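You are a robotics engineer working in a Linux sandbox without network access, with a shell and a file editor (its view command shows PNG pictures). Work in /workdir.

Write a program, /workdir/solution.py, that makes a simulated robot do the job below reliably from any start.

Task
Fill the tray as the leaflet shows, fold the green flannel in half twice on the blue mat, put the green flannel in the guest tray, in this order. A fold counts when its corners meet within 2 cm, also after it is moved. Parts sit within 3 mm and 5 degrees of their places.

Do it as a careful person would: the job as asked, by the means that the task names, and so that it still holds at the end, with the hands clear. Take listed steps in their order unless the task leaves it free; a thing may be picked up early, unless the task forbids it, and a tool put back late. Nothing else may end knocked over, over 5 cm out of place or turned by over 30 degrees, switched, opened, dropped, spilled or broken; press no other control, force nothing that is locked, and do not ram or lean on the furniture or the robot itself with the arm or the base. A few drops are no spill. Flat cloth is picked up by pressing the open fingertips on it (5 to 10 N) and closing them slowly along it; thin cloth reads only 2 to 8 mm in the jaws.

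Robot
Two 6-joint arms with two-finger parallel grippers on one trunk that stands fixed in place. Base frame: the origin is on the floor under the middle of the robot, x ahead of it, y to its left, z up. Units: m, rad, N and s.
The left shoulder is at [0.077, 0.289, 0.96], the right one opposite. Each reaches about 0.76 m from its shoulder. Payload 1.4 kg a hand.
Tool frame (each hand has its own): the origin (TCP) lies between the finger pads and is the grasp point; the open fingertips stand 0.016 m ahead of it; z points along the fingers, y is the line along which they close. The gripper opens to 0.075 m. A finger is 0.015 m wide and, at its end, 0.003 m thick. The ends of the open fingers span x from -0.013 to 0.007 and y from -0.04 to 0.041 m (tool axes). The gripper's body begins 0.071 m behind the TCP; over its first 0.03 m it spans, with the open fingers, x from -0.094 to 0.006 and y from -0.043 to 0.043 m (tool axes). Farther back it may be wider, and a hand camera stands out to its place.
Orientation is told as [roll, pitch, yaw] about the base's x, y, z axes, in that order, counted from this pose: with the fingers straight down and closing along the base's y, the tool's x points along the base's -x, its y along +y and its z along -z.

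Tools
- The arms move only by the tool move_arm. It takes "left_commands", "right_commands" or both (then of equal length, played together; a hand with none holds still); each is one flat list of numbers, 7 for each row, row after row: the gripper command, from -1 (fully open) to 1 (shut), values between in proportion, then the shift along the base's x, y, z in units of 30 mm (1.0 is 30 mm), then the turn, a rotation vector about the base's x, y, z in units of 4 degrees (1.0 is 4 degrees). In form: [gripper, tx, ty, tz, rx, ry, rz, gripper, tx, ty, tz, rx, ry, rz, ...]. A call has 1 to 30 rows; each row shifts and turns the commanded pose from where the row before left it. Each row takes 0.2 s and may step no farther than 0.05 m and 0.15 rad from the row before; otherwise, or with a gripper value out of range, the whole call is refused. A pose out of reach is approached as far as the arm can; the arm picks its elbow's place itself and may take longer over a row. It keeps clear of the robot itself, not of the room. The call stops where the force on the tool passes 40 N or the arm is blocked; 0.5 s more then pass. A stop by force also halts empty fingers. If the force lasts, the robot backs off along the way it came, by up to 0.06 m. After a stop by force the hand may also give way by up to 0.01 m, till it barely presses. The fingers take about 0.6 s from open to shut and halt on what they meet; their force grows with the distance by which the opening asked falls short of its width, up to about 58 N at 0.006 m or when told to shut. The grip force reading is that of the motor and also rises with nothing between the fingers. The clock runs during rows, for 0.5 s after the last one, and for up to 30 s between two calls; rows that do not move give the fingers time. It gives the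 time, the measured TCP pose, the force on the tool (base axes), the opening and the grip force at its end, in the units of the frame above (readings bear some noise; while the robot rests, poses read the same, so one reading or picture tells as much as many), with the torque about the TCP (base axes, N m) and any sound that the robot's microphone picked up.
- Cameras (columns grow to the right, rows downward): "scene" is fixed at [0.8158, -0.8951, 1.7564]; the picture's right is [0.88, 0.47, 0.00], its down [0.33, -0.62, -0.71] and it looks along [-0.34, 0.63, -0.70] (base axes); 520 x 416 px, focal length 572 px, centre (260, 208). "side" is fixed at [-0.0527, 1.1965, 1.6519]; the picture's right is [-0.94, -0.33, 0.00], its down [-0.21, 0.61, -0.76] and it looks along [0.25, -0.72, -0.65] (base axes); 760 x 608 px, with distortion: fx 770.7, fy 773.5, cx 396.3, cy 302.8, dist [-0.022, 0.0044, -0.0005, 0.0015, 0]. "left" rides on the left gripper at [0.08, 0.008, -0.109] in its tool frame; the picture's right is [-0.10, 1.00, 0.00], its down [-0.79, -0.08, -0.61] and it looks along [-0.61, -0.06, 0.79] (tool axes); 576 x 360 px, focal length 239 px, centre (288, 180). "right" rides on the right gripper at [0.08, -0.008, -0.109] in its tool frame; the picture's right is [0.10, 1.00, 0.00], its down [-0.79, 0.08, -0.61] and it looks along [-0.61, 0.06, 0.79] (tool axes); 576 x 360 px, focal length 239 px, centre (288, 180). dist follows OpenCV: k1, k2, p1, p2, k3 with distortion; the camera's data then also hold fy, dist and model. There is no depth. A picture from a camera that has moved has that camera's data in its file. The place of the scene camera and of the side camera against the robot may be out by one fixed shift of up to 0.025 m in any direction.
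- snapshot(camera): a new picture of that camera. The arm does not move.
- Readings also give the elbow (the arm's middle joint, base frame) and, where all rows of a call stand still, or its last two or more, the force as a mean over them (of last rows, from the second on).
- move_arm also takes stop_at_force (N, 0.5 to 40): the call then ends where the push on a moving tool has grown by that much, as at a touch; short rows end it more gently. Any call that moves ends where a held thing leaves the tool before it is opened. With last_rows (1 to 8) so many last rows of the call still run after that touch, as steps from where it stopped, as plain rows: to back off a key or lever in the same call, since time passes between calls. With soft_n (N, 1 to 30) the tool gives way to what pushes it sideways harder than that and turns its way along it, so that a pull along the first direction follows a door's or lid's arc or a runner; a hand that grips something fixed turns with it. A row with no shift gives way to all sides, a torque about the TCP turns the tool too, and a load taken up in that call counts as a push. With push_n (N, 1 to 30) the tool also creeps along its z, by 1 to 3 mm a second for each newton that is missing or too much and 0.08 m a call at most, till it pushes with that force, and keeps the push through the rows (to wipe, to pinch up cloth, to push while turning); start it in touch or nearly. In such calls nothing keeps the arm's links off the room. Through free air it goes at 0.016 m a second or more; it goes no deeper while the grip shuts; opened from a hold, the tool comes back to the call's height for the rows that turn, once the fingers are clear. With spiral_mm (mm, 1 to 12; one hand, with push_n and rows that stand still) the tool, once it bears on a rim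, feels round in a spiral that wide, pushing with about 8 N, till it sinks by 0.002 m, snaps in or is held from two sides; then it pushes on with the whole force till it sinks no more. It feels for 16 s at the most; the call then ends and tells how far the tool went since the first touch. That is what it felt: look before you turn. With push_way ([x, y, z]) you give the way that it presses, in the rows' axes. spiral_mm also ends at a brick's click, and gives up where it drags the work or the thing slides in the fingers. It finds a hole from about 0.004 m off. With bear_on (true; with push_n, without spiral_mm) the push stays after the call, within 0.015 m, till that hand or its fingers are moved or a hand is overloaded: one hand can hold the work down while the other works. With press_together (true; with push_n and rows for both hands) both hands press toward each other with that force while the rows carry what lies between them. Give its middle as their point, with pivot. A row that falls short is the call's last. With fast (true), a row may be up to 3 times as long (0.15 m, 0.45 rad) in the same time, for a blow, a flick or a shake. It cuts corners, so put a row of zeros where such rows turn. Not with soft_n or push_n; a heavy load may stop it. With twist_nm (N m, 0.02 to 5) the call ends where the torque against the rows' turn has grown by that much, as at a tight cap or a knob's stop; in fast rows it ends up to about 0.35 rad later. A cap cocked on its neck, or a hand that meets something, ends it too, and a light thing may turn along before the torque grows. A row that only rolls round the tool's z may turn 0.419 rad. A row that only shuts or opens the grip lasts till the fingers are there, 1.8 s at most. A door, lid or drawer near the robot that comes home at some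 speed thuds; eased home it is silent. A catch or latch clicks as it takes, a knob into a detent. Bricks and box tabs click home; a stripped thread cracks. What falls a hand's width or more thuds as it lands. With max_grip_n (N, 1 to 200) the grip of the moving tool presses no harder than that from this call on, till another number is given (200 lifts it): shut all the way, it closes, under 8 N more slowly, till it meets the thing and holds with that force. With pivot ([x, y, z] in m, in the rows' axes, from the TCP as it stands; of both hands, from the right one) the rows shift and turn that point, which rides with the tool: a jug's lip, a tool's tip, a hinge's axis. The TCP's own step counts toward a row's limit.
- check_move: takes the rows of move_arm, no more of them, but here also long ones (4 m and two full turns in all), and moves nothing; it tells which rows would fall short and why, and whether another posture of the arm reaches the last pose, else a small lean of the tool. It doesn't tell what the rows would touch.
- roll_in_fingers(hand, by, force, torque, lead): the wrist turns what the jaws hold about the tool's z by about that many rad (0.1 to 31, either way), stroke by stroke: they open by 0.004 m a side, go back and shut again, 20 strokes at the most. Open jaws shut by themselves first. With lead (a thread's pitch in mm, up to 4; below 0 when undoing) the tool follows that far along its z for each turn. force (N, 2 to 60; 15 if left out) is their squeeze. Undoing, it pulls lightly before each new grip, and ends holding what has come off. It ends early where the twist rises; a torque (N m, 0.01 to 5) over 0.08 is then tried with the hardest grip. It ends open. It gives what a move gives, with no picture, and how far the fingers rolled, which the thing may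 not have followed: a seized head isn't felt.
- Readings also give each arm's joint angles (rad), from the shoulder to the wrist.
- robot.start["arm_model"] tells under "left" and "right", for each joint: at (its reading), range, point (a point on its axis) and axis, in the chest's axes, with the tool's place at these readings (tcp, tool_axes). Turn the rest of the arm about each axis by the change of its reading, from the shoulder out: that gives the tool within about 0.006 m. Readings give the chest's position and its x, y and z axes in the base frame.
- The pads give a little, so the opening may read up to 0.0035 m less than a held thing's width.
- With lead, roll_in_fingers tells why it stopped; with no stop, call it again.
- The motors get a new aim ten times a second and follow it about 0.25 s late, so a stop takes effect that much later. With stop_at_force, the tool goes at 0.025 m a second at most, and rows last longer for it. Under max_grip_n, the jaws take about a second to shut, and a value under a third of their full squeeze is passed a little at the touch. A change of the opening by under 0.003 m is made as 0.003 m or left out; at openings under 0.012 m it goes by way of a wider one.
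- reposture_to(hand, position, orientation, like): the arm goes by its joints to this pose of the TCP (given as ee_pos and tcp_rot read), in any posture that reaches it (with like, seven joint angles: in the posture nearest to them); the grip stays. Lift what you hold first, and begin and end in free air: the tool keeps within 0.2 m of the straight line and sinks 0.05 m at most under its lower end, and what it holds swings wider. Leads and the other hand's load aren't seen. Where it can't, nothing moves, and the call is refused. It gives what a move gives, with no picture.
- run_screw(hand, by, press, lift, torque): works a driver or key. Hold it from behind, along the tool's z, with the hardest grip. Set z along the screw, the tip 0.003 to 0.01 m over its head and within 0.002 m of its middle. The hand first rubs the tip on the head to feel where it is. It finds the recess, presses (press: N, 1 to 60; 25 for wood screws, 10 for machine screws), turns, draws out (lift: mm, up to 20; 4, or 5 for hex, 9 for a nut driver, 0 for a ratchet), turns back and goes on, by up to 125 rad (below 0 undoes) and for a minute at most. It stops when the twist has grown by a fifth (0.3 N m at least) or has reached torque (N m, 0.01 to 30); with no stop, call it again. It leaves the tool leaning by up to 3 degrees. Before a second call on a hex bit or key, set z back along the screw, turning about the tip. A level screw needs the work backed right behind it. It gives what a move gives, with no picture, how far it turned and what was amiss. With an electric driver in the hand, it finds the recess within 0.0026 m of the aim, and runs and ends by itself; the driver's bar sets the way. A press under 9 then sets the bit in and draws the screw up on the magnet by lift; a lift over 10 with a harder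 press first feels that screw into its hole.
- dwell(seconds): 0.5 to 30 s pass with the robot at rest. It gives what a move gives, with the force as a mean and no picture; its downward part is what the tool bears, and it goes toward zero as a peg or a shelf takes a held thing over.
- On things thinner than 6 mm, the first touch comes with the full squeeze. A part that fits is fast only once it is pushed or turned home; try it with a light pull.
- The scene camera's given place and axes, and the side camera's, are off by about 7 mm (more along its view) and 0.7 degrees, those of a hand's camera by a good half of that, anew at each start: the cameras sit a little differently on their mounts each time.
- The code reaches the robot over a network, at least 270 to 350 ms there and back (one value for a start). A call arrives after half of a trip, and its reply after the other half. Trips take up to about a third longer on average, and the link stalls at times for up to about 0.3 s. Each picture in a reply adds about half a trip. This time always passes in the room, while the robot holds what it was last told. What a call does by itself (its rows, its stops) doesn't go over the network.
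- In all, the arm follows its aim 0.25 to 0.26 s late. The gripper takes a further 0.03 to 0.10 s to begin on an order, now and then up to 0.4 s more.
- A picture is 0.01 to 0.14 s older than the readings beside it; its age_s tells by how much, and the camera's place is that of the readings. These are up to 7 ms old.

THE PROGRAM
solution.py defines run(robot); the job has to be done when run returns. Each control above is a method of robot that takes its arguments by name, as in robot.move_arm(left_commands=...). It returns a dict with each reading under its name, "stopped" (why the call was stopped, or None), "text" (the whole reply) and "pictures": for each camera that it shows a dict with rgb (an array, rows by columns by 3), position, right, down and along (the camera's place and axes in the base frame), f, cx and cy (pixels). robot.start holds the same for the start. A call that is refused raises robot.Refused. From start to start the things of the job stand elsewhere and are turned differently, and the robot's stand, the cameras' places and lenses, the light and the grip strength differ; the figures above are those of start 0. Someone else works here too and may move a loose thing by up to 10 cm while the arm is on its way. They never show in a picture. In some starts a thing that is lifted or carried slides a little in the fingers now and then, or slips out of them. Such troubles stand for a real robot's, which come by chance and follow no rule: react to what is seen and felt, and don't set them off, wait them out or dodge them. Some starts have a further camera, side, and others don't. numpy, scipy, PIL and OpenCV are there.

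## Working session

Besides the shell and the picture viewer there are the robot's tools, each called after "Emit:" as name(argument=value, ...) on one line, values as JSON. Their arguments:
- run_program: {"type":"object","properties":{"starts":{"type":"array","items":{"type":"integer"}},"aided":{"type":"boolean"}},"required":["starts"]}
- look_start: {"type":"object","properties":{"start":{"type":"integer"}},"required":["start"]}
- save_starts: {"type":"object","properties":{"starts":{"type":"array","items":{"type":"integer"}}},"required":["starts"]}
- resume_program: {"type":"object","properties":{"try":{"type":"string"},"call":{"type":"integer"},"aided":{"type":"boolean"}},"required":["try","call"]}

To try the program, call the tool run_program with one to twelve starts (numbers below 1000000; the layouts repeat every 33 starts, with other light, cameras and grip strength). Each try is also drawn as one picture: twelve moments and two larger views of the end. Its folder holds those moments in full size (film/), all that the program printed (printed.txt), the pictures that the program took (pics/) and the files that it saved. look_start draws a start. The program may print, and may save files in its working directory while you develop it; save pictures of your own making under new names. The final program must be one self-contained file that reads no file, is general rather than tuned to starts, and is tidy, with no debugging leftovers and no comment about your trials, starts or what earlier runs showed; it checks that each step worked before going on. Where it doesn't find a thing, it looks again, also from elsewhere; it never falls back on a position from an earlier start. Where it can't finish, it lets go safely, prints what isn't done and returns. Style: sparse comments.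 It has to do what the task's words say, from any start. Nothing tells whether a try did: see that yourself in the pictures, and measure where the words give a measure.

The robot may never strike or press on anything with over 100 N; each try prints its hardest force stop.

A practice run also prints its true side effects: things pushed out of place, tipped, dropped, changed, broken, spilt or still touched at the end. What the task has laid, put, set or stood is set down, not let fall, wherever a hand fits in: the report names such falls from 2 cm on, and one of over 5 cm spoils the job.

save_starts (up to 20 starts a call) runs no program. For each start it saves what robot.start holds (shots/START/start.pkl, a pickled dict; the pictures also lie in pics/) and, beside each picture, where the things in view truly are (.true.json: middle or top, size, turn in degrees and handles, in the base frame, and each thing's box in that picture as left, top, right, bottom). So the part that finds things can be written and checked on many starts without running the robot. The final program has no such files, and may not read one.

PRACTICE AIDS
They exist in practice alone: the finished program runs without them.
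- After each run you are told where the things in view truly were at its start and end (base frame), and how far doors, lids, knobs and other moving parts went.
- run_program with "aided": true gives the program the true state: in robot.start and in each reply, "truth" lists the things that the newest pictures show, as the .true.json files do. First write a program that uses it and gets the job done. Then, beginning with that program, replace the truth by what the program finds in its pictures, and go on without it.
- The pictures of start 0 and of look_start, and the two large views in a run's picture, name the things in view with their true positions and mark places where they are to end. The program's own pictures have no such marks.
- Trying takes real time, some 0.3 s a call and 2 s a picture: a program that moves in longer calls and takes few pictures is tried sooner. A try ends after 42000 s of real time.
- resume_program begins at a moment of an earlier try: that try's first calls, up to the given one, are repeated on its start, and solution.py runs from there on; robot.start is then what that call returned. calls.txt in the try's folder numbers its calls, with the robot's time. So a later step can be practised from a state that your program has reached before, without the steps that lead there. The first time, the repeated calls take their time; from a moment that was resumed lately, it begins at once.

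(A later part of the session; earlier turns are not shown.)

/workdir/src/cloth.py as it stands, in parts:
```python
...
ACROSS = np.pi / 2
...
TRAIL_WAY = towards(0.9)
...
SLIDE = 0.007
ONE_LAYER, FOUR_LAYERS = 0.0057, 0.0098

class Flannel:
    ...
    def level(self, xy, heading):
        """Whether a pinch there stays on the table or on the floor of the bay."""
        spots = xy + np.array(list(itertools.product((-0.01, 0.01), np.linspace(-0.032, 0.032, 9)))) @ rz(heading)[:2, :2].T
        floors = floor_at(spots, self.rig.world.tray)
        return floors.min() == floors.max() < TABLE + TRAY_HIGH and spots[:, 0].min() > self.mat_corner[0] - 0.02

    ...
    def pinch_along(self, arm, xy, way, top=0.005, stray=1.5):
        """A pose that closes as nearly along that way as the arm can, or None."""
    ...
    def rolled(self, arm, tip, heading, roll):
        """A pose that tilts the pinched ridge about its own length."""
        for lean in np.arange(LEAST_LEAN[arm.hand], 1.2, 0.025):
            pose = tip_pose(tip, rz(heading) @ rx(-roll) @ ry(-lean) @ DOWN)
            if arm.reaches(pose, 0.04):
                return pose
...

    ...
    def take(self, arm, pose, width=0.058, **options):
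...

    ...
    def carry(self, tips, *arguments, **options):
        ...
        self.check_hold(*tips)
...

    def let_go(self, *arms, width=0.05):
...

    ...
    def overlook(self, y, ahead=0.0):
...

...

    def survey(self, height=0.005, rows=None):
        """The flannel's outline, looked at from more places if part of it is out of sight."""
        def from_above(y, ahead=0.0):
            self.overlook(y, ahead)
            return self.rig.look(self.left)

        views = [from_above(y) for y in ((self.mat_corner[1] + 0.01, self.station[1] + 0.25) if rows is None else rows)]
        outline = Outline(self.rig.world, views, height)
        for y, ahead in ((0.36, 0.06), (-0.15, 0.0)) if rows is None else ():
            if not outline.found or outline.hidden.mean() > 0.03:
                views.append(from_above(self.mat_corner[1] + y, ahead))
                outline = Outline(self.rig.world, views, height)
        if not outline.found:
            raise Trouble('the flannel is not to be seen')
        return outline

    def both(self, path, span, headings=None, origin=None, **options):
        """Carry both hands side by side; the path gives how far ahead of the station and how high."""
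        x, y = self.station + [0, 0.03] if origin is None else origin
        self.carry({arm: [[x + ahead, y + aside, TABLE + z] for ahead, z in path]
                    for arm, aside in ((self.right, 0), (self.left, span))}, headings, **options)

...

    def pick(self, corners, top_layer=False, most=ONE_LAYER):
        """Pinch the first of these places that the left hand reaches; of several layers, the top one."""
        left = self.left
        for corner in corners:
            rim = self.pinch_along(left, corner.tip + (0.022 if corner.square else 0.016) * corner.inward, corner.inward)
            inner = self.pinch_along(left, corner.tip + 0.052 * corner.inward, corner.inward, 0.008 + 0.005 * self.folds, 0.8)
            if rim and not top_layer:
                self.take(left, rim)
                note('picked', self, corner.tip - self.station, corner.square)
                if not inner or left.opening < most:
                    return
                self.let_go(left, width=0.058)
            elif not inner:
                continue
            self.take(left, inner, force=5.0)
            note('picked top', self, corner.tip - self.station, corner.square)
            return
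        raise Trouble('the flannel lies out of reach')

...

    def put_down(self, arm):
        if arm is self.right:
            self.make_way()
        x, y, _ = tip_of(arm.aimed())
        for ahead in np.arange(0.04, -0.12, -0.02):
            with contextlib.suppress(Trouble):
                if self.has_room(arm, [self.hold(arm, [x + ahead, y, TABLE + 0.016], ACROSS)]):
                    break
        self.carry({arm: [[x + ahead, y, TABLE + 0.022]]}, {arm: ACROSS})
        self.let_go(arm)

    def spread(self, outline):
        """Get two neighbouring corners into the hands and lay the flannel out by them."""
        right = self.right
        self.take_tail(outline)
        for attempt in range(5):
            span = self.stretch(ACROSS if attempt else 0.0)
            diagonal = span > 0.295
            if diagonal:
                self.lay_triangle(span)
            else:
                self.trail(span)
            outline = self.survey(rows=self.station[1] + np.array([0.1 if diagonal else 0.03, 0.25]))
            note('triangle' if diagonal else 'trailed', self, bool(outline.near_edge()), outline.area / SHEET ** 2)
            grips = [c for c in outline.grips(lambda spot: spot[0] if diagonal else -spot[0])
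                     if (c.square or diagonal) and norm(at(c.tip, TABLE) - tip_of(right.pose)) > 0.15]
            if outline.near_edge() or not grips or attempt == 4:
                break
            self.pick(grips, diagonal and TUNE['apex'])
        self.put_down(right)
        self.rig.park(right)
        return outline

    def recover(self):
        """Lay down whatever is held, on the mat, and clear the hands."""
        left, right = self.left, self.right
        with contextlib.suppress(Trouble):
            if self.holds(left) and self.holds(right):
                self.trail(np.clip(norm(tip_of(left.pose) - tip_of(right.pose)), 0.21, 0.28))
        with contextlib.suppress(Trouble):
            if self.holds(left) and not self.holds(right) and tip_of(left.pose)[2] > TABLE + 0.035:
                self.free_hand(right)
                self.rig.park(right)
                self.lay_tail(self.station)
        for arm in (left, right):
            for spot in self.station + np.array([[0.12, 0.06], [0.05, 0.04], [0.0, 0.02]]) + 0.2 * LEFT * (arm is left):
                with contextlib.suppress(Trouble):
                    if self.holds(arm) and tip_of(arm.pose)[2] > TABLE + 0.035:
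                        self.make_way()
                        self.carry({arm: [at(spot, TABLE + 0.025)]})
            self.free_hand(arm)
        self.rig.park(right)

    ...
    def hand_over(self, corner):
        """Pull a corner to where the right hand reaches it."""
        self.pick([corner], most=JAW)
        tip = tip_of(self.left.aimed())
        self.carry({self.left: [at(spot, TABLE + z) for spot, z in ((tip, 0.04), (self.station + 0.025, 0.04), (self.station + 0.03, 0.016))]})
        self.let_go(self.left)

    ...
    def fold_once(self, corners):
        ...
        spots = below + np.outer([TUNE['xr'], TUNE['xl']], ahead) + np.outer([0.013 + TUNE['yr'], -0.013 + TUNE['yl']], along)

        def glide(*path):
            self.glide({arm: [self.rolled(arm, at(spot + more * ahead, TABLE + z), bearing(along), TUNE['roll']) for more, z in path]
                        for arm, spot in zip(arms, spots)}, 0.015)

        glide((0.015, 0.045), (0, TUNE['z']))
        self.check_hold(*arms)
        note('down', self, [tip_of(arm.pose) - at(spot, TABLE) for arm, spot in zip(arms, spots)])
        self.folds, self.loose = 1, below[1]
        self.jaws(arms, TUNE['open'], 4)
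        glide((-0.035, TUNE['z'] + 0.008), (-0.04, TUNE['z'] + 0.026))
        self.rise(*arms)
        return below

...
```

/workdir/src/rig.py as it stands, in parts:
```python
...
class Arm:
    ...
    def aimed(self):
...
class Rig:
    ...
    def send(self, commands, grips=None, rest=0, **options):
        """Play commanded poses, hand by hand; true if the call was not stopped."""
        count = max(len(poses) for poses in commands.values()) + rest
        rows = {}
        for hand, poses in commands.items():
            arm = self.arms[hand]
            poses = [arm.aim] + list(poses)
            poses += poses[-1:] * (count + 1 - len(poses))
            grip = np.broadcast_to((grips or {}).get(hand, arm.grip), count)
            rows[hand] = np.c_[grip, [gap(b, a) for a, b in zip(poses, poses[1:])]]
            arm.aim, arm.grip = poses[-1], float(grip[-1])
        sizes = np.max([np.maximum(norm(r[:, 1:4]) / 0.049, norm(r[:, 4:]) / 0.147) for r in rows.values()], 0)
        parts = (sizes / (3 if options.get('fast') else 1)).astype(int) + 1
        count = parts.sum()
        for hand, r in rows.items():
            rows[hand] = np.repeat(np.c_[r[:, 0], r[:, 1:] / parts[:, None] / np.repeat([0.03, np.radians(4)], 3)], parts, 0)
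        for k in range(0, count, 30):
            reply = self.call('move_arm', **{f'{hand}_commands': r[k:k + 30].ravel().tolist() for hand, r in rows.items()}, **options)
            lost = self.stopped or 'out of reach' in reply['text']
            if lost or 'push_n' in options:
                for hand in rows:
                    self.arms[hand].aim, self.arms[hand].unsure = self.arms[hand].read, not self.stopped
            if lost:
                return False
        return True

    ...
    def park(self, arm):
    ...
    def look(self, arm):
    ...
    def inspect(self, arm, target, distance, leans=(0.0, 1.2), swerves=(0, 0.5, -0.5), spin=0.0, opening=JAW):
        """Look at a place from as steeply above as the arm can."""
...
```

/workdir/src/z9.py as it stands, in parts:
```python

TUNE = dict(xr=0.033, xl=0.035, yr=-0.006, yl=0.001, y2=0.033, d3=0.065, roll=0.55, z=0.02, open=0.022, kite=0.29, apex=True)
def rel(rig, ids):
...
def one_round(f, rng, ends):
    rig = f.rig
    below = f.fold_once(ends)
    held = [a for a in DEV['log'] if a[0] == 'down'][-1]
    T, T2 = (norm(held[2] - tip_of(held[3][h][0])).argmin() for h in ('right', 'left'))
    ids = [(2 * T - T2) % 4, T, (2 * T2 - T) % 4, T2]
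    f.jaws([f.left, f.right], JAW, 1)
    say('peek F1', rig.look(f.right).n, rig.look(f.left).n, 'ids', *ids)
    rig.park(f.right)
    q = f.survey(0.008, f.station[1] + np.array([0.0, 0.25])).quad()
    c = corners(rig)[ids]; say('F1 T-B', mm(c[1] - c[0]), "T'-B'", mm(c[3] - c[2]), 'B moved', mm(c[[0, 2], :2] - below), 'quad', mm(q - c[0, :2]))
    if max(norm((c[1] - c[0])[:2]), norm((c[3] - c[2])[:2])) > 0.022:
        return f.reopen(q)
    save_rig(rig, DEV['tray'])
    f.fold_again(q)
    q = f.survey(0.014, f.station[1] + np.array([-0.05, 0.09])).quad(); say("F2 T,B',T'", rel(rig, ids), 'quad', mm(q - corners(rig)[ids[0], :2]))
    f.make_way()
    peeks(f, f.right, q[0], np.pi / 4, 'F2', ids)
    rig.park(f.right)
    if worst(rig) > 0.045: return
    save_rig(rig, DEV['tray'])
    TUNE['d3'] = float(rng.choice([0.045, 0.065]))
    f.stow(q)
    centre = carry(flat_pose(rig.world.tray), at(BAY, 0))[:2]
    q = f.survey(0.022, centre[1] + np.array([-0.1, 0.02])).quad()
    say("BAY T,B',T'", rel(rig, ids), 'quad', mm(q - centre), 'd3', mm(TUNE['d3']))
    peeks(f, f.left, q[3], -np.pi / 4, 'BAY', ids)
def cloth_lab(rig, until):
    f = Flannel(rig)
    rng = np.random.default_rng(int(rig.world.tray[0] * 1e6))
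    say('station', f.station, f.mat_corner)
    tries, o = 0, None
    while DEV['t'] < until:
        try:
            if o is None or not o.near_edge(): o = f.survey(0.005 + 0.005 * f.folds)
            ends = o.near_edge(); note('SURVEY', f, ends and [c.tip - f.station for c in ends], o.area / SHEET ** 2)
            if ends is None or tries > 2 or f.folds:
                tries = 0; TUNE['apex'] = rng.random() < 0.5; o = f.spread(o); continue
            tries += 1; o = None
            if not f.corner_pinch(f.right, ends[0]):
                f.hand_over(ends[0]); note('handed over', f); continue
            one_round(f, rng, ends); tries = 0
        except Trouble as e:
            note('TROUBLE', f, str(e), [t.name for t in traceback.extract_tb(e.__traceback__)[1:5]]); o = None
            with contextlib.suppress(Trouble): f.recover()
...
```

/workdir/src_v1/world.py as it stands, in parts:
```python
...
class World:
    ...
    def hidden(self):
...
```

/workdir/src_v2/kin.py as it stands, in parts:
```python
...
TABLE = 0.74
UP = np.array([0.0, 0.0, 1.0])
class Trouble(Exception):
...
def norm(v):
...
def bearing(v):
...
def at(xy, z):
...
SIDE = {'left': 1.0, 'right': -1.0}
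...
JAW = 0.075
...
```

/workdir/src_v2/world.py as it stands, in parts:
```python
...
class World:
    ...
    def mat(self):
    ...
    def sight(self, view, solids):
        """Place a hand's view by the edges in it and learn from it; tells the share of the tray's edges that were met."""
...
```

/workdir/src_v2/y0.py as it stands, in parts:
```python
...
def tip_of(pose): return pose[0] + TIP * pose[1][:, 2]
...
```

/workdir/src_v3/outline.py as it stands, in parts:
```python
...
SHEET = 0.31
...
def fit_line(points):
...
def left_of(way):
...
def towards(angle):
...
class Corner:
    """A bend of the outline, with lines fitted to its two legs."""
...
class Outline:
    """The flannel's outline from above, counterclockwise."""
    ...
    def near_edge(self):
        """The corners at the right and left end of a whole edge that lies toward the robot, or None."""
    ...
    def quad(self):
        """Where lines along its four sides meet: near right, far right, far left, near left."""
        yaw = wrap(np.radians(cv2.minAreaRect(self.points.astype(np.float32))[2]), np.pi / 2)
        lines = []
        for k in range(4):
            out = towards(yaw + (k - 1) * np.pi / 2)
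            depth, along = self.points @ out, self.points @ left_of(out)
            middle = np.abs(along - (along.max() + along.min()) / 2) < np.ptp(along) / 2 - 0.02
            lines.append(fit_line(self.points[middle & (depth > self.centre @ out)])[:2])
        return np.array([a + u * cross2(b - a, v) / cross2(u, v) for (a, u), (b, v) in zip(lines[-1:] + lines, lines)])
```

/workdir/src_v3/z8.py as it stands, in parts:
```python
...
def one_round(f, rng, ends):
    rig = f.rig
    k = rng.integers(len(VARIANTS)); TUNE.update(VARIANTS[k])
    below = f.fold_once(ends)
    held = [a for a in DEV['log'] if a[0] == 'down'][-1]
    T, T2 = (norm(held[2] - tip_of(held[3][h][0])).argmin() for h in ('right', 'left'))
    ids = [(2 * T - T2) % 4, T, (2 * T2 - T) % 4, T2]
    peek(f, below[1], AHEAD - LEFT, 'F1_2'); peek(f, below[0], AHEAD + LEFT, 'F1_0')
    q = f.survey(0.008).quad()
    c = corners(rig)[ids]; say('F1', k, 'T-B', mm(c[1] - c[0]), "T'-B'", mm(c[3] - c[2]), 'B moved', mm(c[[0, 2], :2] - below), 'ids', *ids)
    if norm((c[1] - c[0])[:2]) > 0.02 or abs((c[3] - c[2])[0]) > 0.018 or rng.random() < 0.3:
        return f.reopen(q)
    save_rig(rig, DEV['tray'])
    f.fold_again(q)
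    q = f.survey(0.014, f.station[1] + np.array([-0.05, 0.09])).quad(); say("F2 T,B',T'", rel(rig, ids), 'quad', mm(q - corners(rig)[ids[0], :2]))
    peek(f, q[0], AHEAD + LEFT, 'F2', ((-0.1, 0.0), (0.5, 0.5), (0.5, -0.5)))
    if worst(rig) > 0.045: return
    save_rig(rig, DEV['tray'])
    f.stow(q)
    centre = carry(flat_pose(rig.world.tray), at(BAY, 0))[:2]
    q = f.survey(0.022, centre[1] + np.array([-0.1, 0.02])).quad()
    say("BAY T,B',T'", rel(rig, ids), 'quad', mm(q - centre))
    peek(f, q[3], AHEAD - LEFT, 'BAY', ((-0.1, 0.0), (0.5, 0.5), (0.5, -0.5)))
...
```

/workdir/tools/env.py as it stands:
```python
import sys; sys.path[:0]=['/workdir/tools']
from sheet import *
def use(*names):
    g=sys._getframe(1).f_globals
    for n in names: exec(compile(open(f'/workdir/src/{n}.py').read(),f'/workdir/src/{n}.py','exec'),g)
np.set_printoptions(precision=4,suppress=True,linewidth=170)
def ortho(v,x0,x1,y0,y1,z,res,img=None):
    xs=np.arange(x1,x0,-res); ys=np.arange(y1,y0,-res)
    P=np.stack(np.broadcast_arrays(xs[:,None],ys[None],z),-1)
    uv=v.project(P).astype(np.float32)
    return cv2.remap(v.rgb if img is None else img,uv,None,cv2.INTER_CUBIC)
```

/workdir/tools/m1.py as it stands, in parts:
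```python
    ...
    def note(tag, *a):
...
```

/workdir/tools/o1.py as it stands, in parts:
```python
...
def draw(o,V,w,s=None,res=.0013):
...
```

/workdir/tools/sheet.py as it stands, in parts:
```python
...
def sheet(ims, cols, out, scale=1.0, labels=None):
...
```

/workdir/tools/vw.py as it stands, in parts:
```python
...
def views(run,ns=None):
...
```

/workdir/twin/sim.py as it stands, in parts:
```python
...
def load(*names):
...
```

View /workdir/v/b.png

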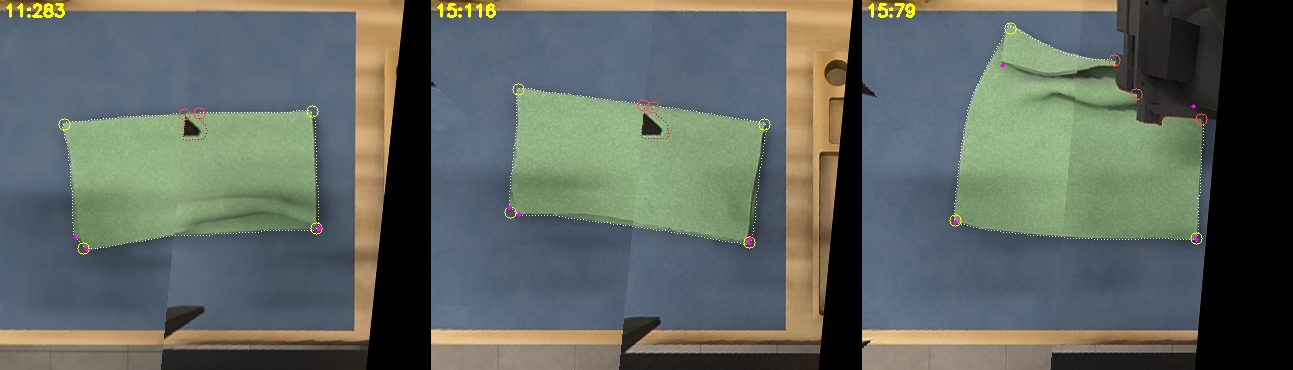

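View /workdir/v/a.png

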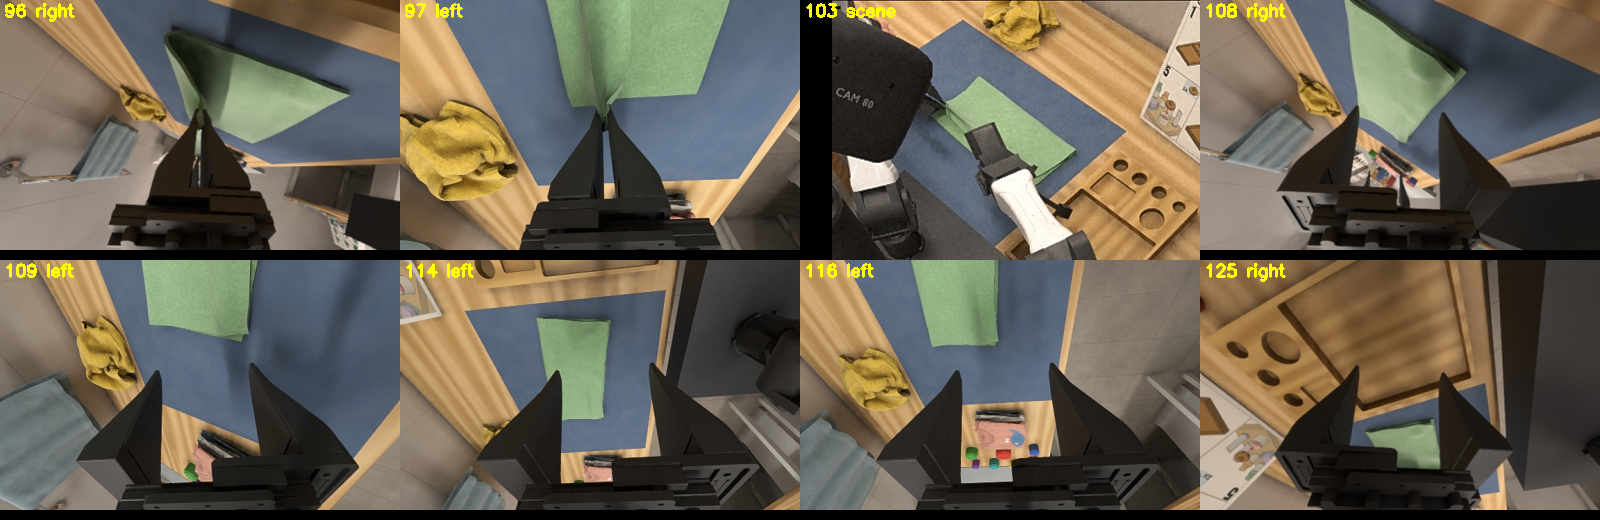

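```bash
cd /workdir/tools; python3 - <<'E'
from vw import *
rows=[]
for s in (0,2,5,6,8,9,10,11,15,20,27,31):
    L=pickle.load(open(f'/workdir/runs/042_start{s}/notes.pkl','rb'))
    prev=None
    for k,(tag,a,c,arms) in enumerate(L):
        if tag=='picked' and prev in('trailed',):
            tip=tip_of(arms['left'][0]); d=norm(c-tip); o=np.argsort(d)
            r=norm(c-tip_of(arms['right'][0])).argmin()
            hold=[l for l in L[:k] if l[0]=='stretched'][-1]; ho=norm(hold[2]-tip_of(hold[3]['left'][0])).argmin()
            rows.append((round(arms['left'][1]*1e3,1),s,'rel',(o[0]-r)%4,'d',round(d[o[0]]*1e3),round(d[o[1]]*1e3),'same' if ho==o[0] else '', 'diag' if (ho-r)%4==2 else 'adj',round(hold[1][1]*1e3),(a[0]*1e3).round()))
        prev=tag
for r in sorted(rows): print(*r)
E
```

```text
2.2 27 rel 2 d 4 212  adj 198 [ 64. 243.]
2.7 5 rel 3 d 14 129  diag 246 [ 37. 173.]
2.7 9 rel 3 d 19 195  diag 259 [ 26. 138.]
2.8 2 rel 2 d 34 145 same diag 285 [236. 363.]
2.8 2 rel 2 d 37 144 same diag 225 [190. 360.]
3.1 20 rel 1 d 6 100  diag 288 [  3. 171.]
3.2 8 rel 3 d 4 172  diag 272 [ -5. 162.]
3.2 27 rel 3 d 3 91  diag 252 [ 57. 198.]
3.2 27 rel 3 d 4 63  diag 256 [ 11. 178.]
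3.4 8 rel 3 d 8 230 same adj 197 [273. 232.]
3.4 8 rel 3 d 13 226 same adj 192 [279. 228.]
3.5 0 rel 2 d 6 139  adj 185 [112. 305.]
3.5 0 rel 3 d 1 38  diag 239 [ -1. 122.]
3.5 6 rel 1 d 14 99  diag 261 [ 16. 220.]
3.6 27 rel 1 d 5 26 same adj 198 [271. 224.]
3.6 27 rel 3 d 4 21  diag 265 [ 18. 205.]
3.7 5 rel 1 d 2 75  diag 264 [ 47. 193.]
3.7 15 rel 3 d 13 140  diag 274 [ 39. 134.]
3.8 8 rel 3 d 8 231 same adj 194 [271. 239.]
3.8 11 rel 3 d 14 47  diag 266 [ 34. 122.]
3.9 5 rel 3 d 13 152  diag 271 [ 30. 111.]
4.0 27 rel 1 d 17 26  adj 194 [275. 243.]
4.0 27 rel 2 d 69 184 same diag 206 [177. 294.]
4.1 15 rel 1 d 16 173  diag 276 [ 57. 114.]
4.2 5 rel 2 d 15 124  adj 185 [ 56. 315.]
4.2 11 rel 2 d 16 134  adj 177 [ 28. 295.]
4.2 11 rel 3 d 15 159  diag 250 [33. 92.]
4.3 27 rel 2 d 7 201  adj 194 [ 30. 247.]
4.5 0 rel 3 d 2 145  diag 274 [  0. 170.]
4.7 0 rel 2 d 8 230  adj 193 [ 12. 267.]
4.8 15 rel 2 d 5 254  adj 193 [ 12. 311.]
4.8 31 rel 1 d 2 48  diag 276 [ 42. 205.]
4.8 31 rel 2 d 4 276  adj 195 [-18. 294.]
5.0 0 rel 2 d 13 153 same diag 243 [287. 270.]
5.0 2 rel 3 d 21 110  diag 270 [ 44. 128.]
5.0 5 rel 2 d 2 262  adj 195 [-18. 274.]
5.1 6 rel 3 d 13 165  diag 277 [ 15. 142.]
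5.1 11 rel 1 d 3 64  diag 269 [ 30. 199.]
5.1 11 rel 2 d 3 253  adj 196 [-21. 261.]
5.3 2 rel 3 d 54 134  diag 283 [ 37. 107.]
5.3 5 rel 1 d 2 16  diag 268 [ 37. 203.]
5.3 9 rel 3 d 2 209  diag 229 [ -4. 131.]
5.4 31 rel 3 d 12 117  diag 259 [ 41. 111.]
5.5 6 rel 2 d 3 167  adj 214 [-24. 300.]
5.7 5 rel 2 d 4 267  adj 193 [-17. 280.]
5.8 31 rel 2 d 13 155  adj 189 [ 67. 334.]
5.8 31 rel 3 d 6 161  diag 279 [ 20. 141.]
5.9 10 rel 2 d 46 98  adj 191 [118. 328.]
6.2 2 rel 2 d 4 55 same diag 230 [261. 282.]
6.2 20 rel 1 d 11 153  diag 278 [ 24. 152.]
6.3 5 rel 2 d 3 202 same diag 274 [243. 372.]
6.4 11 rel 2 d 19 228 same diag 260 [209. 363.]
6.5 2 rel 2 d 93 112  adj 187 [261. 302.]
6.5 31 rel 2 d 2 174  adj 182 [ 23. 301.]
6.6 6 rel 2 d 8 189  adj 193 [-12. 289.]
6.8 2 rel 1 d 23 107  diag 264 [ 63. 143.]
6.8 10 rel 3 d 5 33  diag 259 [ -1. 176.]
6.8 27 rel 3 d 45 93  diag 220 [108. 249.]
7.0 0 rel 2 d 8 95  adj 194 [ -9. 279.]
7.0 9 rel 2 d 4 122  adj 192 [ 26. 279.]
7.3 9 rel 2 d 7 275  adj 192 [-14. 307.]
7.3 20 rel 2 d 25 134 same diag 222 [271. 283.]
7.3 20 rel 3 d 15 174  adj 224 [ 3. 29.]
7.3 20 rel 3 d 51 210 same adj 174 [260. 259.]
7.5 0 rel 3 d 18 18  diag 253 [100. 182.]
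7.5 10 rel 3 d 33 47  diag 226 [156. 277.]
7.7 2 rel 2 d 9 168  adj 193 [-20. 296.]
8.4 2 rel 1 d 24 84  diag 200 [126. 228.]
```

```bash
cd /workdir; grep -h -B2 "is hidden\|out of reach \[" runs/042_start{5,8,10,6,20,27}/say.txt | grep -v STOP | cut -c1-200 | head -40; grep -h -B1 "not in the fingers" runs/042_start{0,8,9,10}/say.txt | cut -c1-250
```

```text
[147 342s] SURVEY None 291 | T ((501,453,16),(498,247,3),(459,328,3),(618,512,24)) open 0.27
[153 363s] picked (276,306) False | T ((520,463,13),(482,249,3),(460,333,4),(615,510,35)) open 0.29 | l 3 (1,-2,22) w2.5
[157 380s] TROUBLE the end of the flannel is hidden [spread take_tail see_tail] | T ((467,334,3),(270,331,-61),(528,341,3),(596,505,46)) open 0.43 | l 3 (7,-9,19) w2.4
[168 406s] SURVEY None 438 | T ((466,334,3),(270,331,-62),(527,341,3),(586,551,17)) open 0.44
[174 426s] picked (238,345) False | T ((474,341,3),(270,341,-48),(536,349,3),(584,547,22)) open 0.44 | l 3 (4,6,7) w3.7
[178 443s] TROUBLE the end of the flannel is hidden [spread take_tail see_tail] | T ((450,337,3),(271,328,-54),(490,367,3),(595,511,28)) open 0.46 | l 3 (3,-0,4) w3.4
--
[232 695s] stretched 266 262 (-1,-1,-4) [(-7,-2,-4) (-3,-3,-1)] | T ((390,242,319),(460,359,119),(403,523,336),(370,417,242)) open 0.24 | l 2 (2,-1,-1) w4.5 | r 0 (-1,-19,-7) w6.1
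[241 716s] trailed False 312 | T ((495,243,101),(492,362,3),(521,578,22),(474,407,19)) open 0.38 | r 0 (-4,-18,-4) w6.1
[241 716s] TROUBLE the flannel lies out of reach [spread pick] | T ((495,243,101),(492,362,3),(521,578,22),(474,407,19)) open 0.38 | r 0 (-4,-18,-4) w6.1
--
[259 758s] picked (201,355) False | T ((433,255,3),(493,367,3),(522,558,24),(480,416,18)) open 0.41 | l 2 (12,-9,13) w4.3
[263 778s] kite 335 (17,50) False False | T ((338,278,14),(342,389,18),(539,542,35),(465,373,3)) open 0.33 | l 2 (-18,9,10) w4.0
[268 801s] TROUBLE the end of the flannel is hidden [spread take_tail see_tail] | T ((275,231,32),(371,289,18),(527,498,38),(431,293,3)) open 0.47 | l 2 (-17,10,12) w4.0
--
[221 593s] corner taken | T ((325,304,3),(425,370,3),(489,497,27),(423,303,3)) open 0.36 | l 2 (-28,23,7) w4.1 | r 0 (-28,29,-8) w7.2
[232 626s] picked (64,59) False | T ((319,302,3),(423,361,3),(497,496,43),(423,294,3)) open 0.37 | l 0 (-43,24,-7) w7.6
[236 642s] TROUBLE the end of the flannel is hidden [spread take_tail see_tail] | T ((386,537,16),(485,451,72),(464,362,3),(544,430,41)) open 0.27 | l 3 (6,-69,19) w7.0
--
[231 611s] stretched 268 264 (0,0,-1) [(3,2,4) (-4,-9,-4)] | T ((351,271,214),(408,442,337),(335,210,174),(413,167,332)) open 0.27 | l 1 (-2,-1,7) w4.2 | r 3 (2,-13,-4) w6.5
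[240 637s] trailed False 386 | T ((434,277,22),(562,471,19),(408,209,42),(518,168,112)) open 0.4 | r 3 (1,-12,-1) w6.5
[240 637s] TROUBLE the flannel lies out of reach [spread pick] | T ((434,277,22),(562,471,19),(408,209,42),(518,168,112)) open 0.4 | r 3 (1,-12,-1) w6.5
--
[195 520s] stretched 190 190 (2,-2,-6) [(5,3,6) (-2,-5,-0)] | T ((350,242,316),(341,445,299),(408,526,116),(314,285,72)) open 0.15 | l 1 (-32,-16,-40) w5.0 | r 0 (-2,-29,-6) w4.2
[204 540s] trailed False 609 | T ((452,247,97),(456,441,10),(385,548,3),(291,268,5)) open 0.59 | r 0 (-11,-25,-1) w4.2
[204 540s] TROUBLE the flannel lies out of reach [spread pick] | T ((452,247,97),(456,441,10),(385,548,3),(291,268,5)) open 0.59 | r 0 (-11,-25,-1) w4.2
--
[343 934s] stretched 221 227 (-2,0,-3) [(2,2,4) (3,5,1)] | T ((339,291,135),(408,532,278),(452,414,182),(376,255,287)) open 0.2 | l 1 (32,24,-58) w4.0 | r 3 (-2,-25,-14) w5.8
[352 953s] trailed False 236 | T ((354,291,10),(484,524,3),(497,406,7),(478,255,69)) open 0.27 | r 3 (-4,-27,-11) w5.8
[352 953s] TROUBLE the flannel lies out of reach [spread pick] | T ((354,291,10),(484,524,3),(497,406,7),(478,255,69)) open 0.27 | r 3 (-4,-27,-11) w5.8
[36 68s] SURVEY None 212 | T ((597,283,8),(508,253,3),(555,227,20),(447,427,4)) open 0.22
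[41 82s] TROUBLE the flannel is not in the fingers [spread take_tail pick take] | T ((597,283,8),(508,253,3),(555,227,20),(447,427,4)) open 0.22
--
[57 138s] STOP stopped in row 17 (left hand): the held thing left the tool; the commanded pose is now the measured one [] {'left': array([0.311, 0.522, 1.07 ]), 'right': array([0.311, 0.259, 1.054])}
[57 138s] TROUBLE the flannel is not in the fingers [spread trail both carry] | T ((385,342,118),(385,242,317),(483,372,210),(469,522,321)) open 0.27 | r 1 (74,-18,3) w4.5
--
[346 963s] trailed False 247 | T ((472,203,116),(571,407,3),(561,484,3),(546,258,34)) open 0.29 | r 0 (-9,-26,6) w5.5
[351 975s] TROUBLE the flannel is not in the fingers [spread pick take pinch] | T ((472,203,116),(571,407,3),(561,484,3),(546,258,34)) open 0.29 | r 0 (-9,-25,9) w5.5
--
[187 496s] trailed False 281 | T ((469,215,110),(353,346,3),(555,444,9),(443,348,2)) open 0.3 | r 0 (-7,-13,1) w5.5
[192 509s] TROUBLE the flannel is not in the fingers [spread pick take pinch] | T ((469,215,110),(353,346,3),(555,444,9),(443,348,2)) open 0.3 | r 0 (-7,-12,2) w5.5
```

```bash
cd /workdir/tools; python3 - <<'E'
from o1 import *
ims=[];lab=[]
for s,n in ((5,157),(8,268),(10,236),(11,322),(11,46),(15,42),(2,46),(9,46)):
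    try:
        V=[v for v in views(f'042_start{s}',range(n-1,n+1)) if v.camera=='right']
        w=types.SimpleNamespace(tray=V[-1].world[0],mat=V[-1].world[1]); o=Outline(w,V)
        ims.append(draw(o,V,w,s)); lab.append(f'{s}:{n}')
    except Exception as e: print(s,n,e)
sheet(ims,4,'../v/a.png',1,lab)
E
```

```text
(no output)
```

View /workdir/v/a.png

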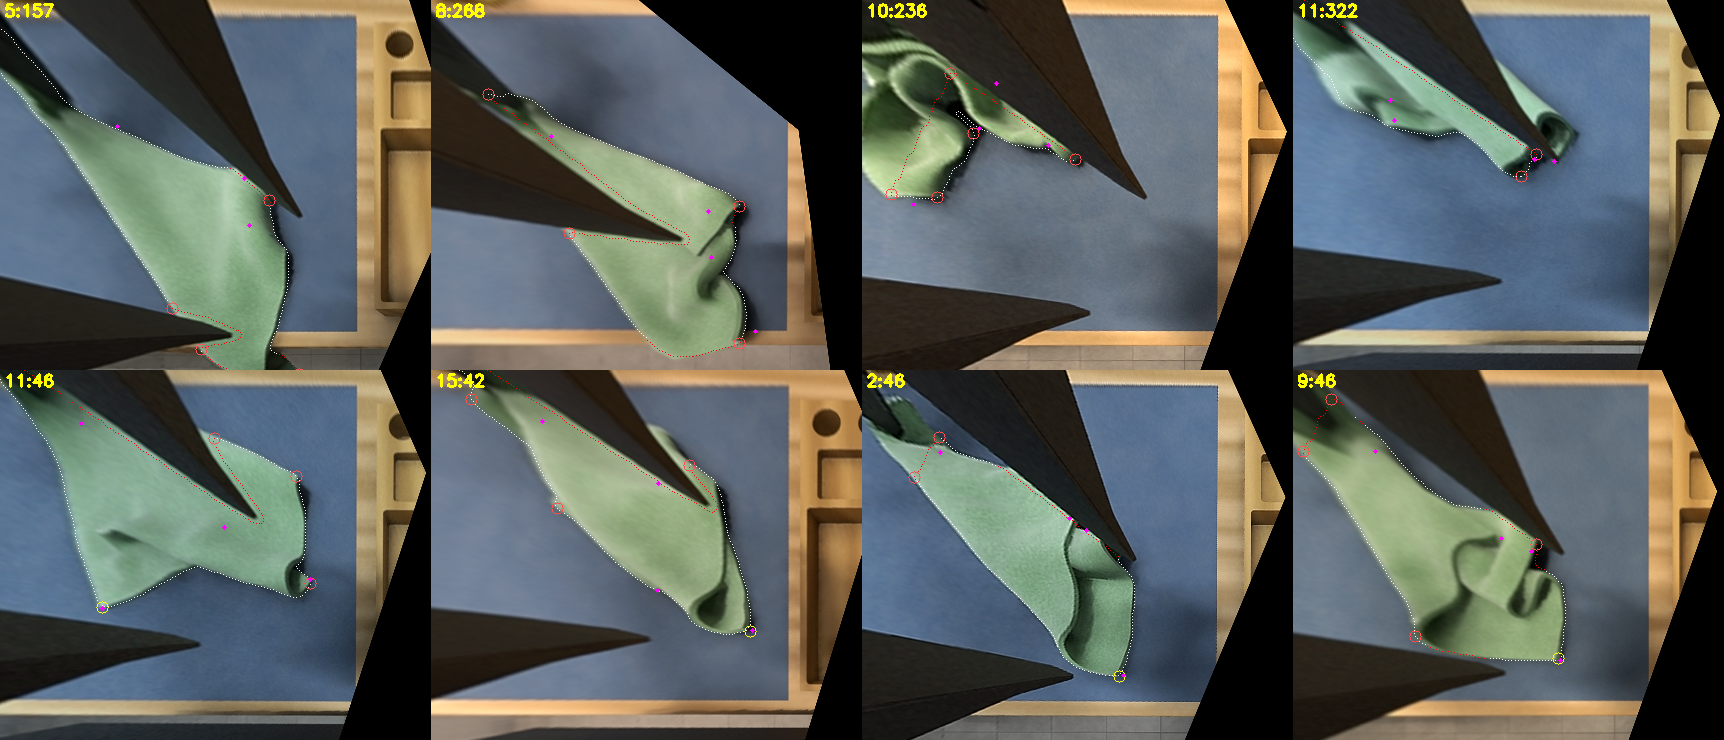

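```bash
cd /workdir && mkdir -p src_v4 && cp src/*.py src_v4/ && python3 - <<'E'
import re
p='src/cloth.py'; s=open(p).read()
def sub(a,b,new):
    global s
    i=s.index(a); j=s.index(b,i); s=s[:i]+new+s[j:]
sub("    def survey(self", "    def both(self", '''    def survey(self, height=0.005, rows=(-0.02, 0.115, 0.25), more=False):
        """The flannel's outline; with more, it is looked at from further places if part of it is out of sight."""
        def from_above(y, ahead=0.0):
            self.overlook(y, ahead)
            return self.rig.look(self.left)

        if tip_of(self.left.pose)[1] > self.station[1] + np.mean(rows):
            rows = rows[::-1]
        views = [from_above(self.station[1] + y) for y in rows]
        outline = Outline(self.rig.world, views, height)
        for y, ahead in ((0.4, 0.06), (-0.15, 0.0)):
            if more and (not outline.found or outline.hidden.mean() > 0.03):
                views.append(from_above(self.mat_corner[1] + y, ahead))
                outline = Outline(self.rig.world, views, height)
        if not outline.found:
            raise Trouble('the flannel is not to be seen')
        return outline

''')
sub("    def pick(self", "    def put_down(self", '''    def pick(self, corners, top_layer=False, most=JAW):
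        """Pinch the first of these places that the left hand reaches; of too many layers, the top one."""
        left = self.left
        for corner in corners:
            rim = self.pinch_along(left, corner.tip + (0.022 if corner.square else 0.016) * corner.inward, corner.inward)
            inner = self.pinch_along(left, corner.tip + 0.052 * corner.inward, corner.inward, 0.008 + 0.005 * self.folds, 0.8)
            if rim and not top_layer:
                self.take(left, rim)
                note('picked', self, corner.tip - self.station, corner.square)
                if not inner or left.opening < most:
                    return
                self.let_go(left, width=0.058)
            elif not inner:
                continue
            self.take(left, inner, force=5.0)
            note('picked top', self, corner.tip - self.station, corner.square)
            return
        raise Trouble('the flannel lies out of reach')

    def lay_tail(self, start):
        """Let the flannel hang from the left hand, set its lowest part down there and draw it out."""
        left = self.left
        tip = tip_of(left.aimed())
        way = towards(np.arccos(min((self.rig.world.mat[0] + 0.155 - start[0]) / 0.39, TRAIL_WAY[0])))
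        path = [at(start + along * way, TABLE + z) for along, z in ((0.0, 0.43), (0.01, 0.385), (0.36, 0.06), (0.39, 0.025))]
        self.carry({left: [tip + 0.08 * UP, at((tip + path[0]) / 2, TABLE + 0.38), path[0]]}, {left: bearing(way) - ACROSS}, pace=0.04, rest=2)
        self.folds, self.loose = 0, None
        self.carry({left: path[1:]})

    def see_tail(self):
        """The places to pinch at the end of what the left hand has drawn out, the outermost first."""
        views, grips = [], []
        for along in (0.05, 0.15):
            with contextlib.suppress(Trouble):
                views.append(self.rig.inspect(self.right, at(self.station + along * TRAIL_WAY, TABLE), 0.28))
            outline = Outline(self.rig.world, views, near=self.station)
            if outline.found:
                end = Corner(outline, (outline.points @ TRAIL_WAY).argmin())
                grips = [c for c in outline.grips(lambda spot: -spot @ TRAIL_WAY) if (c.tip - end.tip) @ TRAIL_WAY < 0.025] or [end]
                if end.seen:
                    break
        if not grips:
            raise Trouble('the flannel is not to be seen')
        return grips

    def take_tail(self, outline):
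        """Trail the flannel by one end after another, till the right hand can take a single corner at the other end."""
        left, right = self.left, self.right

        def merit(spot):
            if self.loose is not None:
                return -2 * norm(spot - self.loose)
            return norm(spot - outline.centre) - 0.1 * sum(norm(spot - other) < 0.05 for other in self.tried[-3:])

        grips = outline.grips(merit)
        self.tried += [c.tip for c in grips[:1]]
        for attempt in range(5):
            self.pick(grips, self.folds > 0, FOUR_LAYERS)
            start = self.station
            for _ in range(3):
                self.lay_tail(start)
                grips = self.see_tail()
                tail = grips[0]
                long = norm(tip_of(left.pose)[:2] - tail.tip) > 0.33 - 0.01 * attempt
                pose = tail.seen and self.pinch_along(right, tail.tip + 0.022 * tail.inward, tail.inward)
                note('kite', self, norm(tip_of(left.pose)[:2] - tail.tip), tail.tip - self.station, tail.square, bool(pose))
                if pose or not long and self.level(tail.tip, 0.0):
                    break
                self.rig.park(right)
                start = np.maximum(start + np.clip(self.station - tail.tip, -0.08, 0.08), self.station - 0.05)
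            if pose and long:
                self.carry({left: [tip_of(left.aimed()) - at(0.04 * TRAIL_WAY, 0)]})
                self.take(right, pose)
                note('corner taken', self)
                if right.opening < 0.0074:
                    return
                self.let_go(right)
            self.rig.park(right)
            self.let_go(left)
        raise Trouble('no corner of the flannel came free')

    def trail(self, span=SHEET - 0.032):
        """Let the cloth hang from both hands, then draw it onto the mat so that its lowest part stays behind."""
        self.both([(0.08, 0.22), (0.08, 0.34), (-0.02, 0.33)], span, {self.left: ACROSS, self.right: ACROSS}, rest=2)
        note('stretched', self, span, span)
        self.folds, self.loose = 0, None
        self.both([(-0.015, 0.3), (0.045, 0.263), (0.19, 0.115)], span, pace=0.025)
        self.put_down(self.left)

''')
sub("    def spread(self", "    def recover(self", '''    def spread(self, outline):
        """Keep one corner in the right hand and change the left hand's, till the two are neighbours and lay the flannel out."""
        right = self.right
        self.take_tail(outline)
        for attempt in range(5):
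            self.trail()
            outline = self.survey()
            note('trailed', self, bool(outline.near_edge()), outline.area / SHEET ** 2)
            grips = [c for c in outline.grips(lambda spot: -spot[0]) if c.square and norm(at(c.tip, TABLE) - tip_of(right.pose)) > 0.15]
            if outline.near_edge() or not grips or attempt == 4:
                break
            self.pick(grips)
        self.put_down(right)
        self.rig.park(right)
        return outline

''')
s=s.replace("self.pick([corner], most=JAW)","self.pick([corner])")
s=s.replace("ONE_LAYER, FOUR_LAYERS = 0.0057, 0.0098","FOUR_LAYERS = 0.0098")
s=s.replace('''        def glide(*path):
            self.glide({arm: [self.rolled(arm, at(spot + more * ahead, TABLE + z), bearing(along), TUNE['roll']) for more, z in path]
                        for arm, spot in zip(arms, spots)}, 0.015)

        glide((0.015, 0.045), (0, TUNE['z']))
''','''        sags = np.zeros((2, 3))

        def glide(*path):
            self.glide({arm: [self.rolled(arm, at(spot + more * ahead, TABLE + z) - sag, bearing(along), TUNE['roll']) for more, z in path]
                        for arm, spot, sag in zip(arms, spots, sags)}, 0.015)

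        glide((0.02, 0.055), (0.012, 0.04))
        sags = np.array([tip_of(arm.pose) - tip_of(arm.aimed()) for arm in arms]).clip(-0.008, 0.008)
        glide((0, TUNE['z']))
''')
s=s.replace("note('down', self, [tip_of(arm.pose) - at(spot, TABLE) for arm, spot in zip(arms, spots)])","note('down', self, [tip_of(arm.pose) - at(spot, TABLE) for arm, spot in zip(arms, spots)], sags)")
open(p,'w').write(s)

p='src/outline.py'; s=open(p).read()
s=s.replace('''        lines = []
        for k in range(4):
            out = towards(yaw + (k - 1) * np.pi / 2)
            depth, along = self.points @ out, self.points @ left_of(out)
            middle = np.abs(along - (along.max() + along.min()) / 2) < np.ptp(along) / 2 - 0.02
            lines.append(fit_line(self.points[middle & (depth > self.centre @ out)])[:2])
''','''        lines = []
        for k in range(4):
            out = towards(yaw + (k - 1) * np.pi / 2)
            along = self.points @ left_of(out)
            middle = np.abs(along - (along.max() + along.min()) / 2) < np.ptp(along) / 2 - 0.02
            side = middle & ~self.hidden & (self.normals @ out > 0.8) & ((self.points - self.centre) @ out > 0)
            if side.sum() < 15:
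                raise Trouble('the folded flannel has no four sides')
            lines.append(fit_line(self.points[side])[:2])
''')
open(p,'w').write(s)

p='src/rig.py'; s=open(p).read()
s=s.replace('''                for hand in rows:
                    self.arms[hand].aim, self.arms[hand].unsure = self.arms[hand].read, not self.stopped
''','''                for hand in SIDE if self.stopped else rows:
                    self.arms[hand].aim, self.arms[hand].unsure = self.arms[hand].read, not (self.stopped and hand in rows)
''')
open(p,'w').write(s)

p='src/z9.py'; s=open(p).read()
s=s.replace("f.survey(0.008, f.station[1] + np.array([0.0, 0.25]))","f.survey(0.008)")
s=s.replace("f.survey(0.014, f.station[1] + np.array([-0.05, 0.09]))","f.survey(0.014, (-0.05, 0.09))")
s=s.replace("f.survey(0.022, centre[1] + np.array([-0.1, 0.02]))","f.survey(0.022, centre[1] - f.station[1] + np.array([-0.1, 0.02]))")
s=s.replace("o = f.survey(0.005 + 0.005 * f.folds)","o = f.survey(0.005 + 0.005 * f.folds, more=True)")
s=s.replace("TUNE['apex'] = rng.random() < 0.5; ","").replace("xl=0.035, yr=-0.006, yl=0.001","xl=0.039, yr=-0.008, yl=0.003").replace(", kite=0.29, apex=True","")
open(p,'w').write(s)
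E
./mk.sh setup parts plan outline cloth z0 z9 dev; cat tools/m1.py; sed -n 1,200p tools/mock.py | head -90
```

```text
2391 solution.py
from mock import *
import traceback, cv2, time
POLY = [None]
def fake_map(views, points):
    o = points[0, 0, :2]; m = np.zeros(points.shape[:2], np.uint8)
    cv2.fillPoly(m, [np.round((np.array(POLY[0]) - o) / .002 * 16).astype(np.int32)[:, ::-1]], 1, shift=4)
    return m, np.zeros(m.shape, bool)
S.cloth_map = fake_map
def rect(c, w, h, yaw=0): return c + np.array([[0, 0], [w, 0], [w, h], [0, h]]) @ S.rz(yaw)[:2, :2].T
for L in [LAYOUTS[int(a)] for a in sys.argv[1:]] or LAYOUTS:
    robot, rig = make(L); S.fake_fill(rig); f = S.Flannel(rig); print(L, f.station.round(3), f.mat_corner.round(3))
    st = f.station; SEEN = []
    def note(tag, *a):
        if tag == 'stretched' and not SEEN: POLY[0] = [st + [0, .02], st + [.21, .2], st + [0, .39]]
        if tag == 'triangle': POLY[0] = rect(st + [0.0, 0.01], .31, .31); SEEN.append(1)
    S.note = note
    def t(name, fn):
        t0, c0 = robot.t, time.process_time()
        try: r = fn(); print('  ', name, 'ok %.0fs cpu %.1f' % (robot.t - t0, time.process_time() - c0)) if os.environ.get('V') else 0; return r
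        except S.Trouble as e:
            print('  ', name, 'TROUBLE', e, [(x.name, x.lineno) for x in traceback.extract_tb(e.__traceback__)[2:6]]); f.recover()
    def peeks(arm, spot, heading):
        out = []
        for off, tilt in ((0, 0.15), (0.8, 0.9), (0, 1.0), (-0.8, 0.9)):
            target = S.at(spot, .752)
            if f.peek([arm], target, heading + off, tilt):
                d = target - S.carry(arm.aimed(), [.08, 0, -.109]); out.append('%.2f/%.2f' % (np.arccos(-S.unit(d)[2]), S.norm(d)))
            else: out.append(None)
        print('   peeks', arm.hand, *out)
    w = S.TRAIL_WAY; n = S.left_of(w)
    POLY[0] = [st - .0 * w, st + .24 * w - .09 * n, st + .40 * w, st + .24 * w + .09 * n]
    o = t('survey', f.survey)
    t('spread', lambda: f.spread(o))
    POLY[0] = rect(st + [0.0, 0.01], .31, .31)
    o = t('survey', f.survey); ends = o.near_edge(); assert ends
    t('hand_over', lambda: f.hand_over(ends[0]))
    x = max(f.mat_corner[0] + 0.045, 0.32) - .005
    POLY[0] = rect(np.array([x, st[1] + .01]), .31, .31)
    t('fold_once', lambda: f.fold_once(ends)); rig.park(f.right)
    for dx, dy, yaw in ((0, 0, 0), (.03, .02, .08), (-.012, -.02, -.08)):
        q = rect(np.array([x + dx, st[1] + .01 + dy]), .158, .31, yaw); POLY[0] = q
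        f.survey(); t(f'reopen {dx}', lambda: f.reopen(q))
        t(f'fold_again {dx}', lambda: f.fold_again(q))
        q = rect(q[0], .158, .158, yaw); POLY[0] = q
        if not dx: f.make_way(); t('peeks', lambda: peeks(f.right, q[0], np.pi / 4)); rig.park(f.right)
        t(f'stow {dx}', lambda: f.stow(q))
    POLY[0] = rect(np.array(L) + S.BAY - .079, .158, .158)
    o = t('survey', lambda: f.survey(.022, L[1] + np.array([-.1, .02])))
    t('peeks', lambda: peeks(f.left, POLY[0][3], -np.pi / 4))
    t('take out', lambda: (f.pick(o.grips(lambda s: -2 * S.norm(s - f.loose)), True), print('   out', (S.tip_of(f.left.pose)[:2] - POLY[0][3]).round(3)), f.lay_tail(st)))
"""kinematic stand-in for the robot, to catch errors and reach problems offline"""
import sys, os, pickle, types, numpy as np
os.makedirs('/tmp/mock', exist_ok=True); os.chdir('/tmp/mock')
if os.path.exists('say.txt'): os.remove('say.txt')
S = types.ModuleType('sol'); sys.modules['sol'] = S
exec(compile(open('/workdir/solution.py').read(), '/workdir/solution.py', 'exec'), S.__dict__)
from scipy.spatial.transform import Rotation as Rot
class Fake:
    class Refused(Exception): pass
    def __init__(s):
        s.pose = {h: S.PARKED[h] for h in S.SIDE}; s.open = {h: .075 for h in S.SIDE}; s.t = 0; s.trace = []
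        s.start = pickle.load(open('/workdir/shots/0/start.pkl', 'rb')); s.start.update(s.reply())
    def reply(s):
        r = dict(t=s.t, stopped=None, text='')
        for h, (p, R) in s.pose.items():
            q = S.ik(h, (p, R)); assert q is not None, 'out of reach'
            r.update({h + '_joint angles': np.insert(q, 2, 0), h + '_ee_pos': p, h + '_tcp_rot': Rot.from_matrix(R @ S.DOWN).as_euler('xyz'),
                      h + '_opening': s.open[h], h + '_contact_force': [0, 0, 0]})
        return r
    def move_arm(s, left_commands=None, right_commands=None, **kw):
        n = len(left_commands or right_commands) // 7
        for k in range(n):
            for h, c in (('left', left_commands), ('right', right_commands)):
                if c:
                    row = np.array(c[7 * k:7 * k + 7]); assert abs(row[0]) <= 1, row
                    s.pose[h] = S.nudged(s.pose[h], row[1:] * np.repeat([.03, np.radians(4)], 3)); s.open[h] = max(.075 * (1 - row[0]) / 2, .004)
            s.trace.append((dict(s.pose), dict(s.open)))
        s.t += .2 * n + .9
        return s.reply()
    def reposture_to(s, hand, position, orientation): return s.reply()
    def dwell(s, seconds): s.t += seconds; return s.reply()
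def make(tray_xy):
    robot = Fake(); rig = S.Rig(robot)
    rig.world = S.World(np.r_[tray_xy, 0], np.r_[np.add(tray_xy, [.025, .425]), 0])
    rig.picture = lambda c: None
    rig.look = lambda arm: types.SimpleNamespace(n=0)
    for a in rig.arms.values(): a.unsure = False
    return robot, rig
LAYOUTS = [(.455, 0), (.455, .1), (.505, .05), (.355, .05), (.355, -.1), (.505, -.1), (.405, .1)]
```

```bash
cd /workdir/tools && sed -i "s/if tag == 'stretched' and not SEEN: POLY\[0\] = .*/if tag == 'stretched': POLY[0] = rect(st + [0.0, 0.01], .31, .31) if SEEN else [st + [0, .02], st + [.21, .2], st + [0, .39]]; SEEN.append(1)/; /tag == 'triangle'/d; s/f.survey(.022, L\[1\] + np/f.survey(.022, L[1] - st[1] + np/" m1.py && time python3 m1.py 0 1 2 3 4 2>&1 | tail -40
```

```text
(0.455, 0) [0.33  0.197] [0.27  0.145]
   peeks right 0.11/0.20 0.90/0.17 0.69/0.20 0.59/0.24
   peeks left 0.16/0.20 0.57/0.17 1.01/0.17 0.88/0.17
   out [ 0.04  -0.038]
(0.455, 0.1) [0.295 0.257] [0.27  0.245]
   peeks right 0.11/0.20 0.89/0.17 0.68/0.20 0.58/0.24
   reopen 0.03 TROUBLE the left hand cannot pinch the flannel where it lies [('reopen', 2152), ('hover', 1833)]
   peeks left 0.16/0.20 0.61/0.17 0.98/0.17 0.91/0.20
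   out [ 0.04  -0.038]
(0.505, 0.05) [0.348 0.215] [0.32  0.195]
   peeks right 0.11/0.20 0.91/0.17 0.99/0.24 0.72/0.20
   reopen 0.03 TROUBLE the left hand cannot pinch the flannel where it lies [('reopen', 2152), ('hover', 1833)]
   peeks left 0.16/0.20 0.90/0.17 0.98/0.20 0.91/0.17
   out [ 0.04  -0.038]
(0.355, 0.05) [0.295 0.247] [0.17  0.195]
   peeks right 0.11/0.20 0.89/0.17 0.68/0.20 0.58/0.24
   reopen 0.03 TROUBLE the left hand cannot pinch the flannel where it lies [('reopen', 2152), ('hover', 1833)]
   peeks left 0.16/0.20 0.45/0.24 None 0.88/0.20
   out [ 0.04  -0.038]
(0.355, -0.1) [0.295 0.15 ] [0.17  0.045]
   peeks right 0.11/0.20 0.90/0.17 0.69/0.20 0.59/0.17
   peeks left 0.16/0.20 0.45/0.24 0.53/0.24 0.88/0.24
   out [ 0.04  -0.038]
real	0m58.105s
user	0m56.959s
sys	0m0.546s
```

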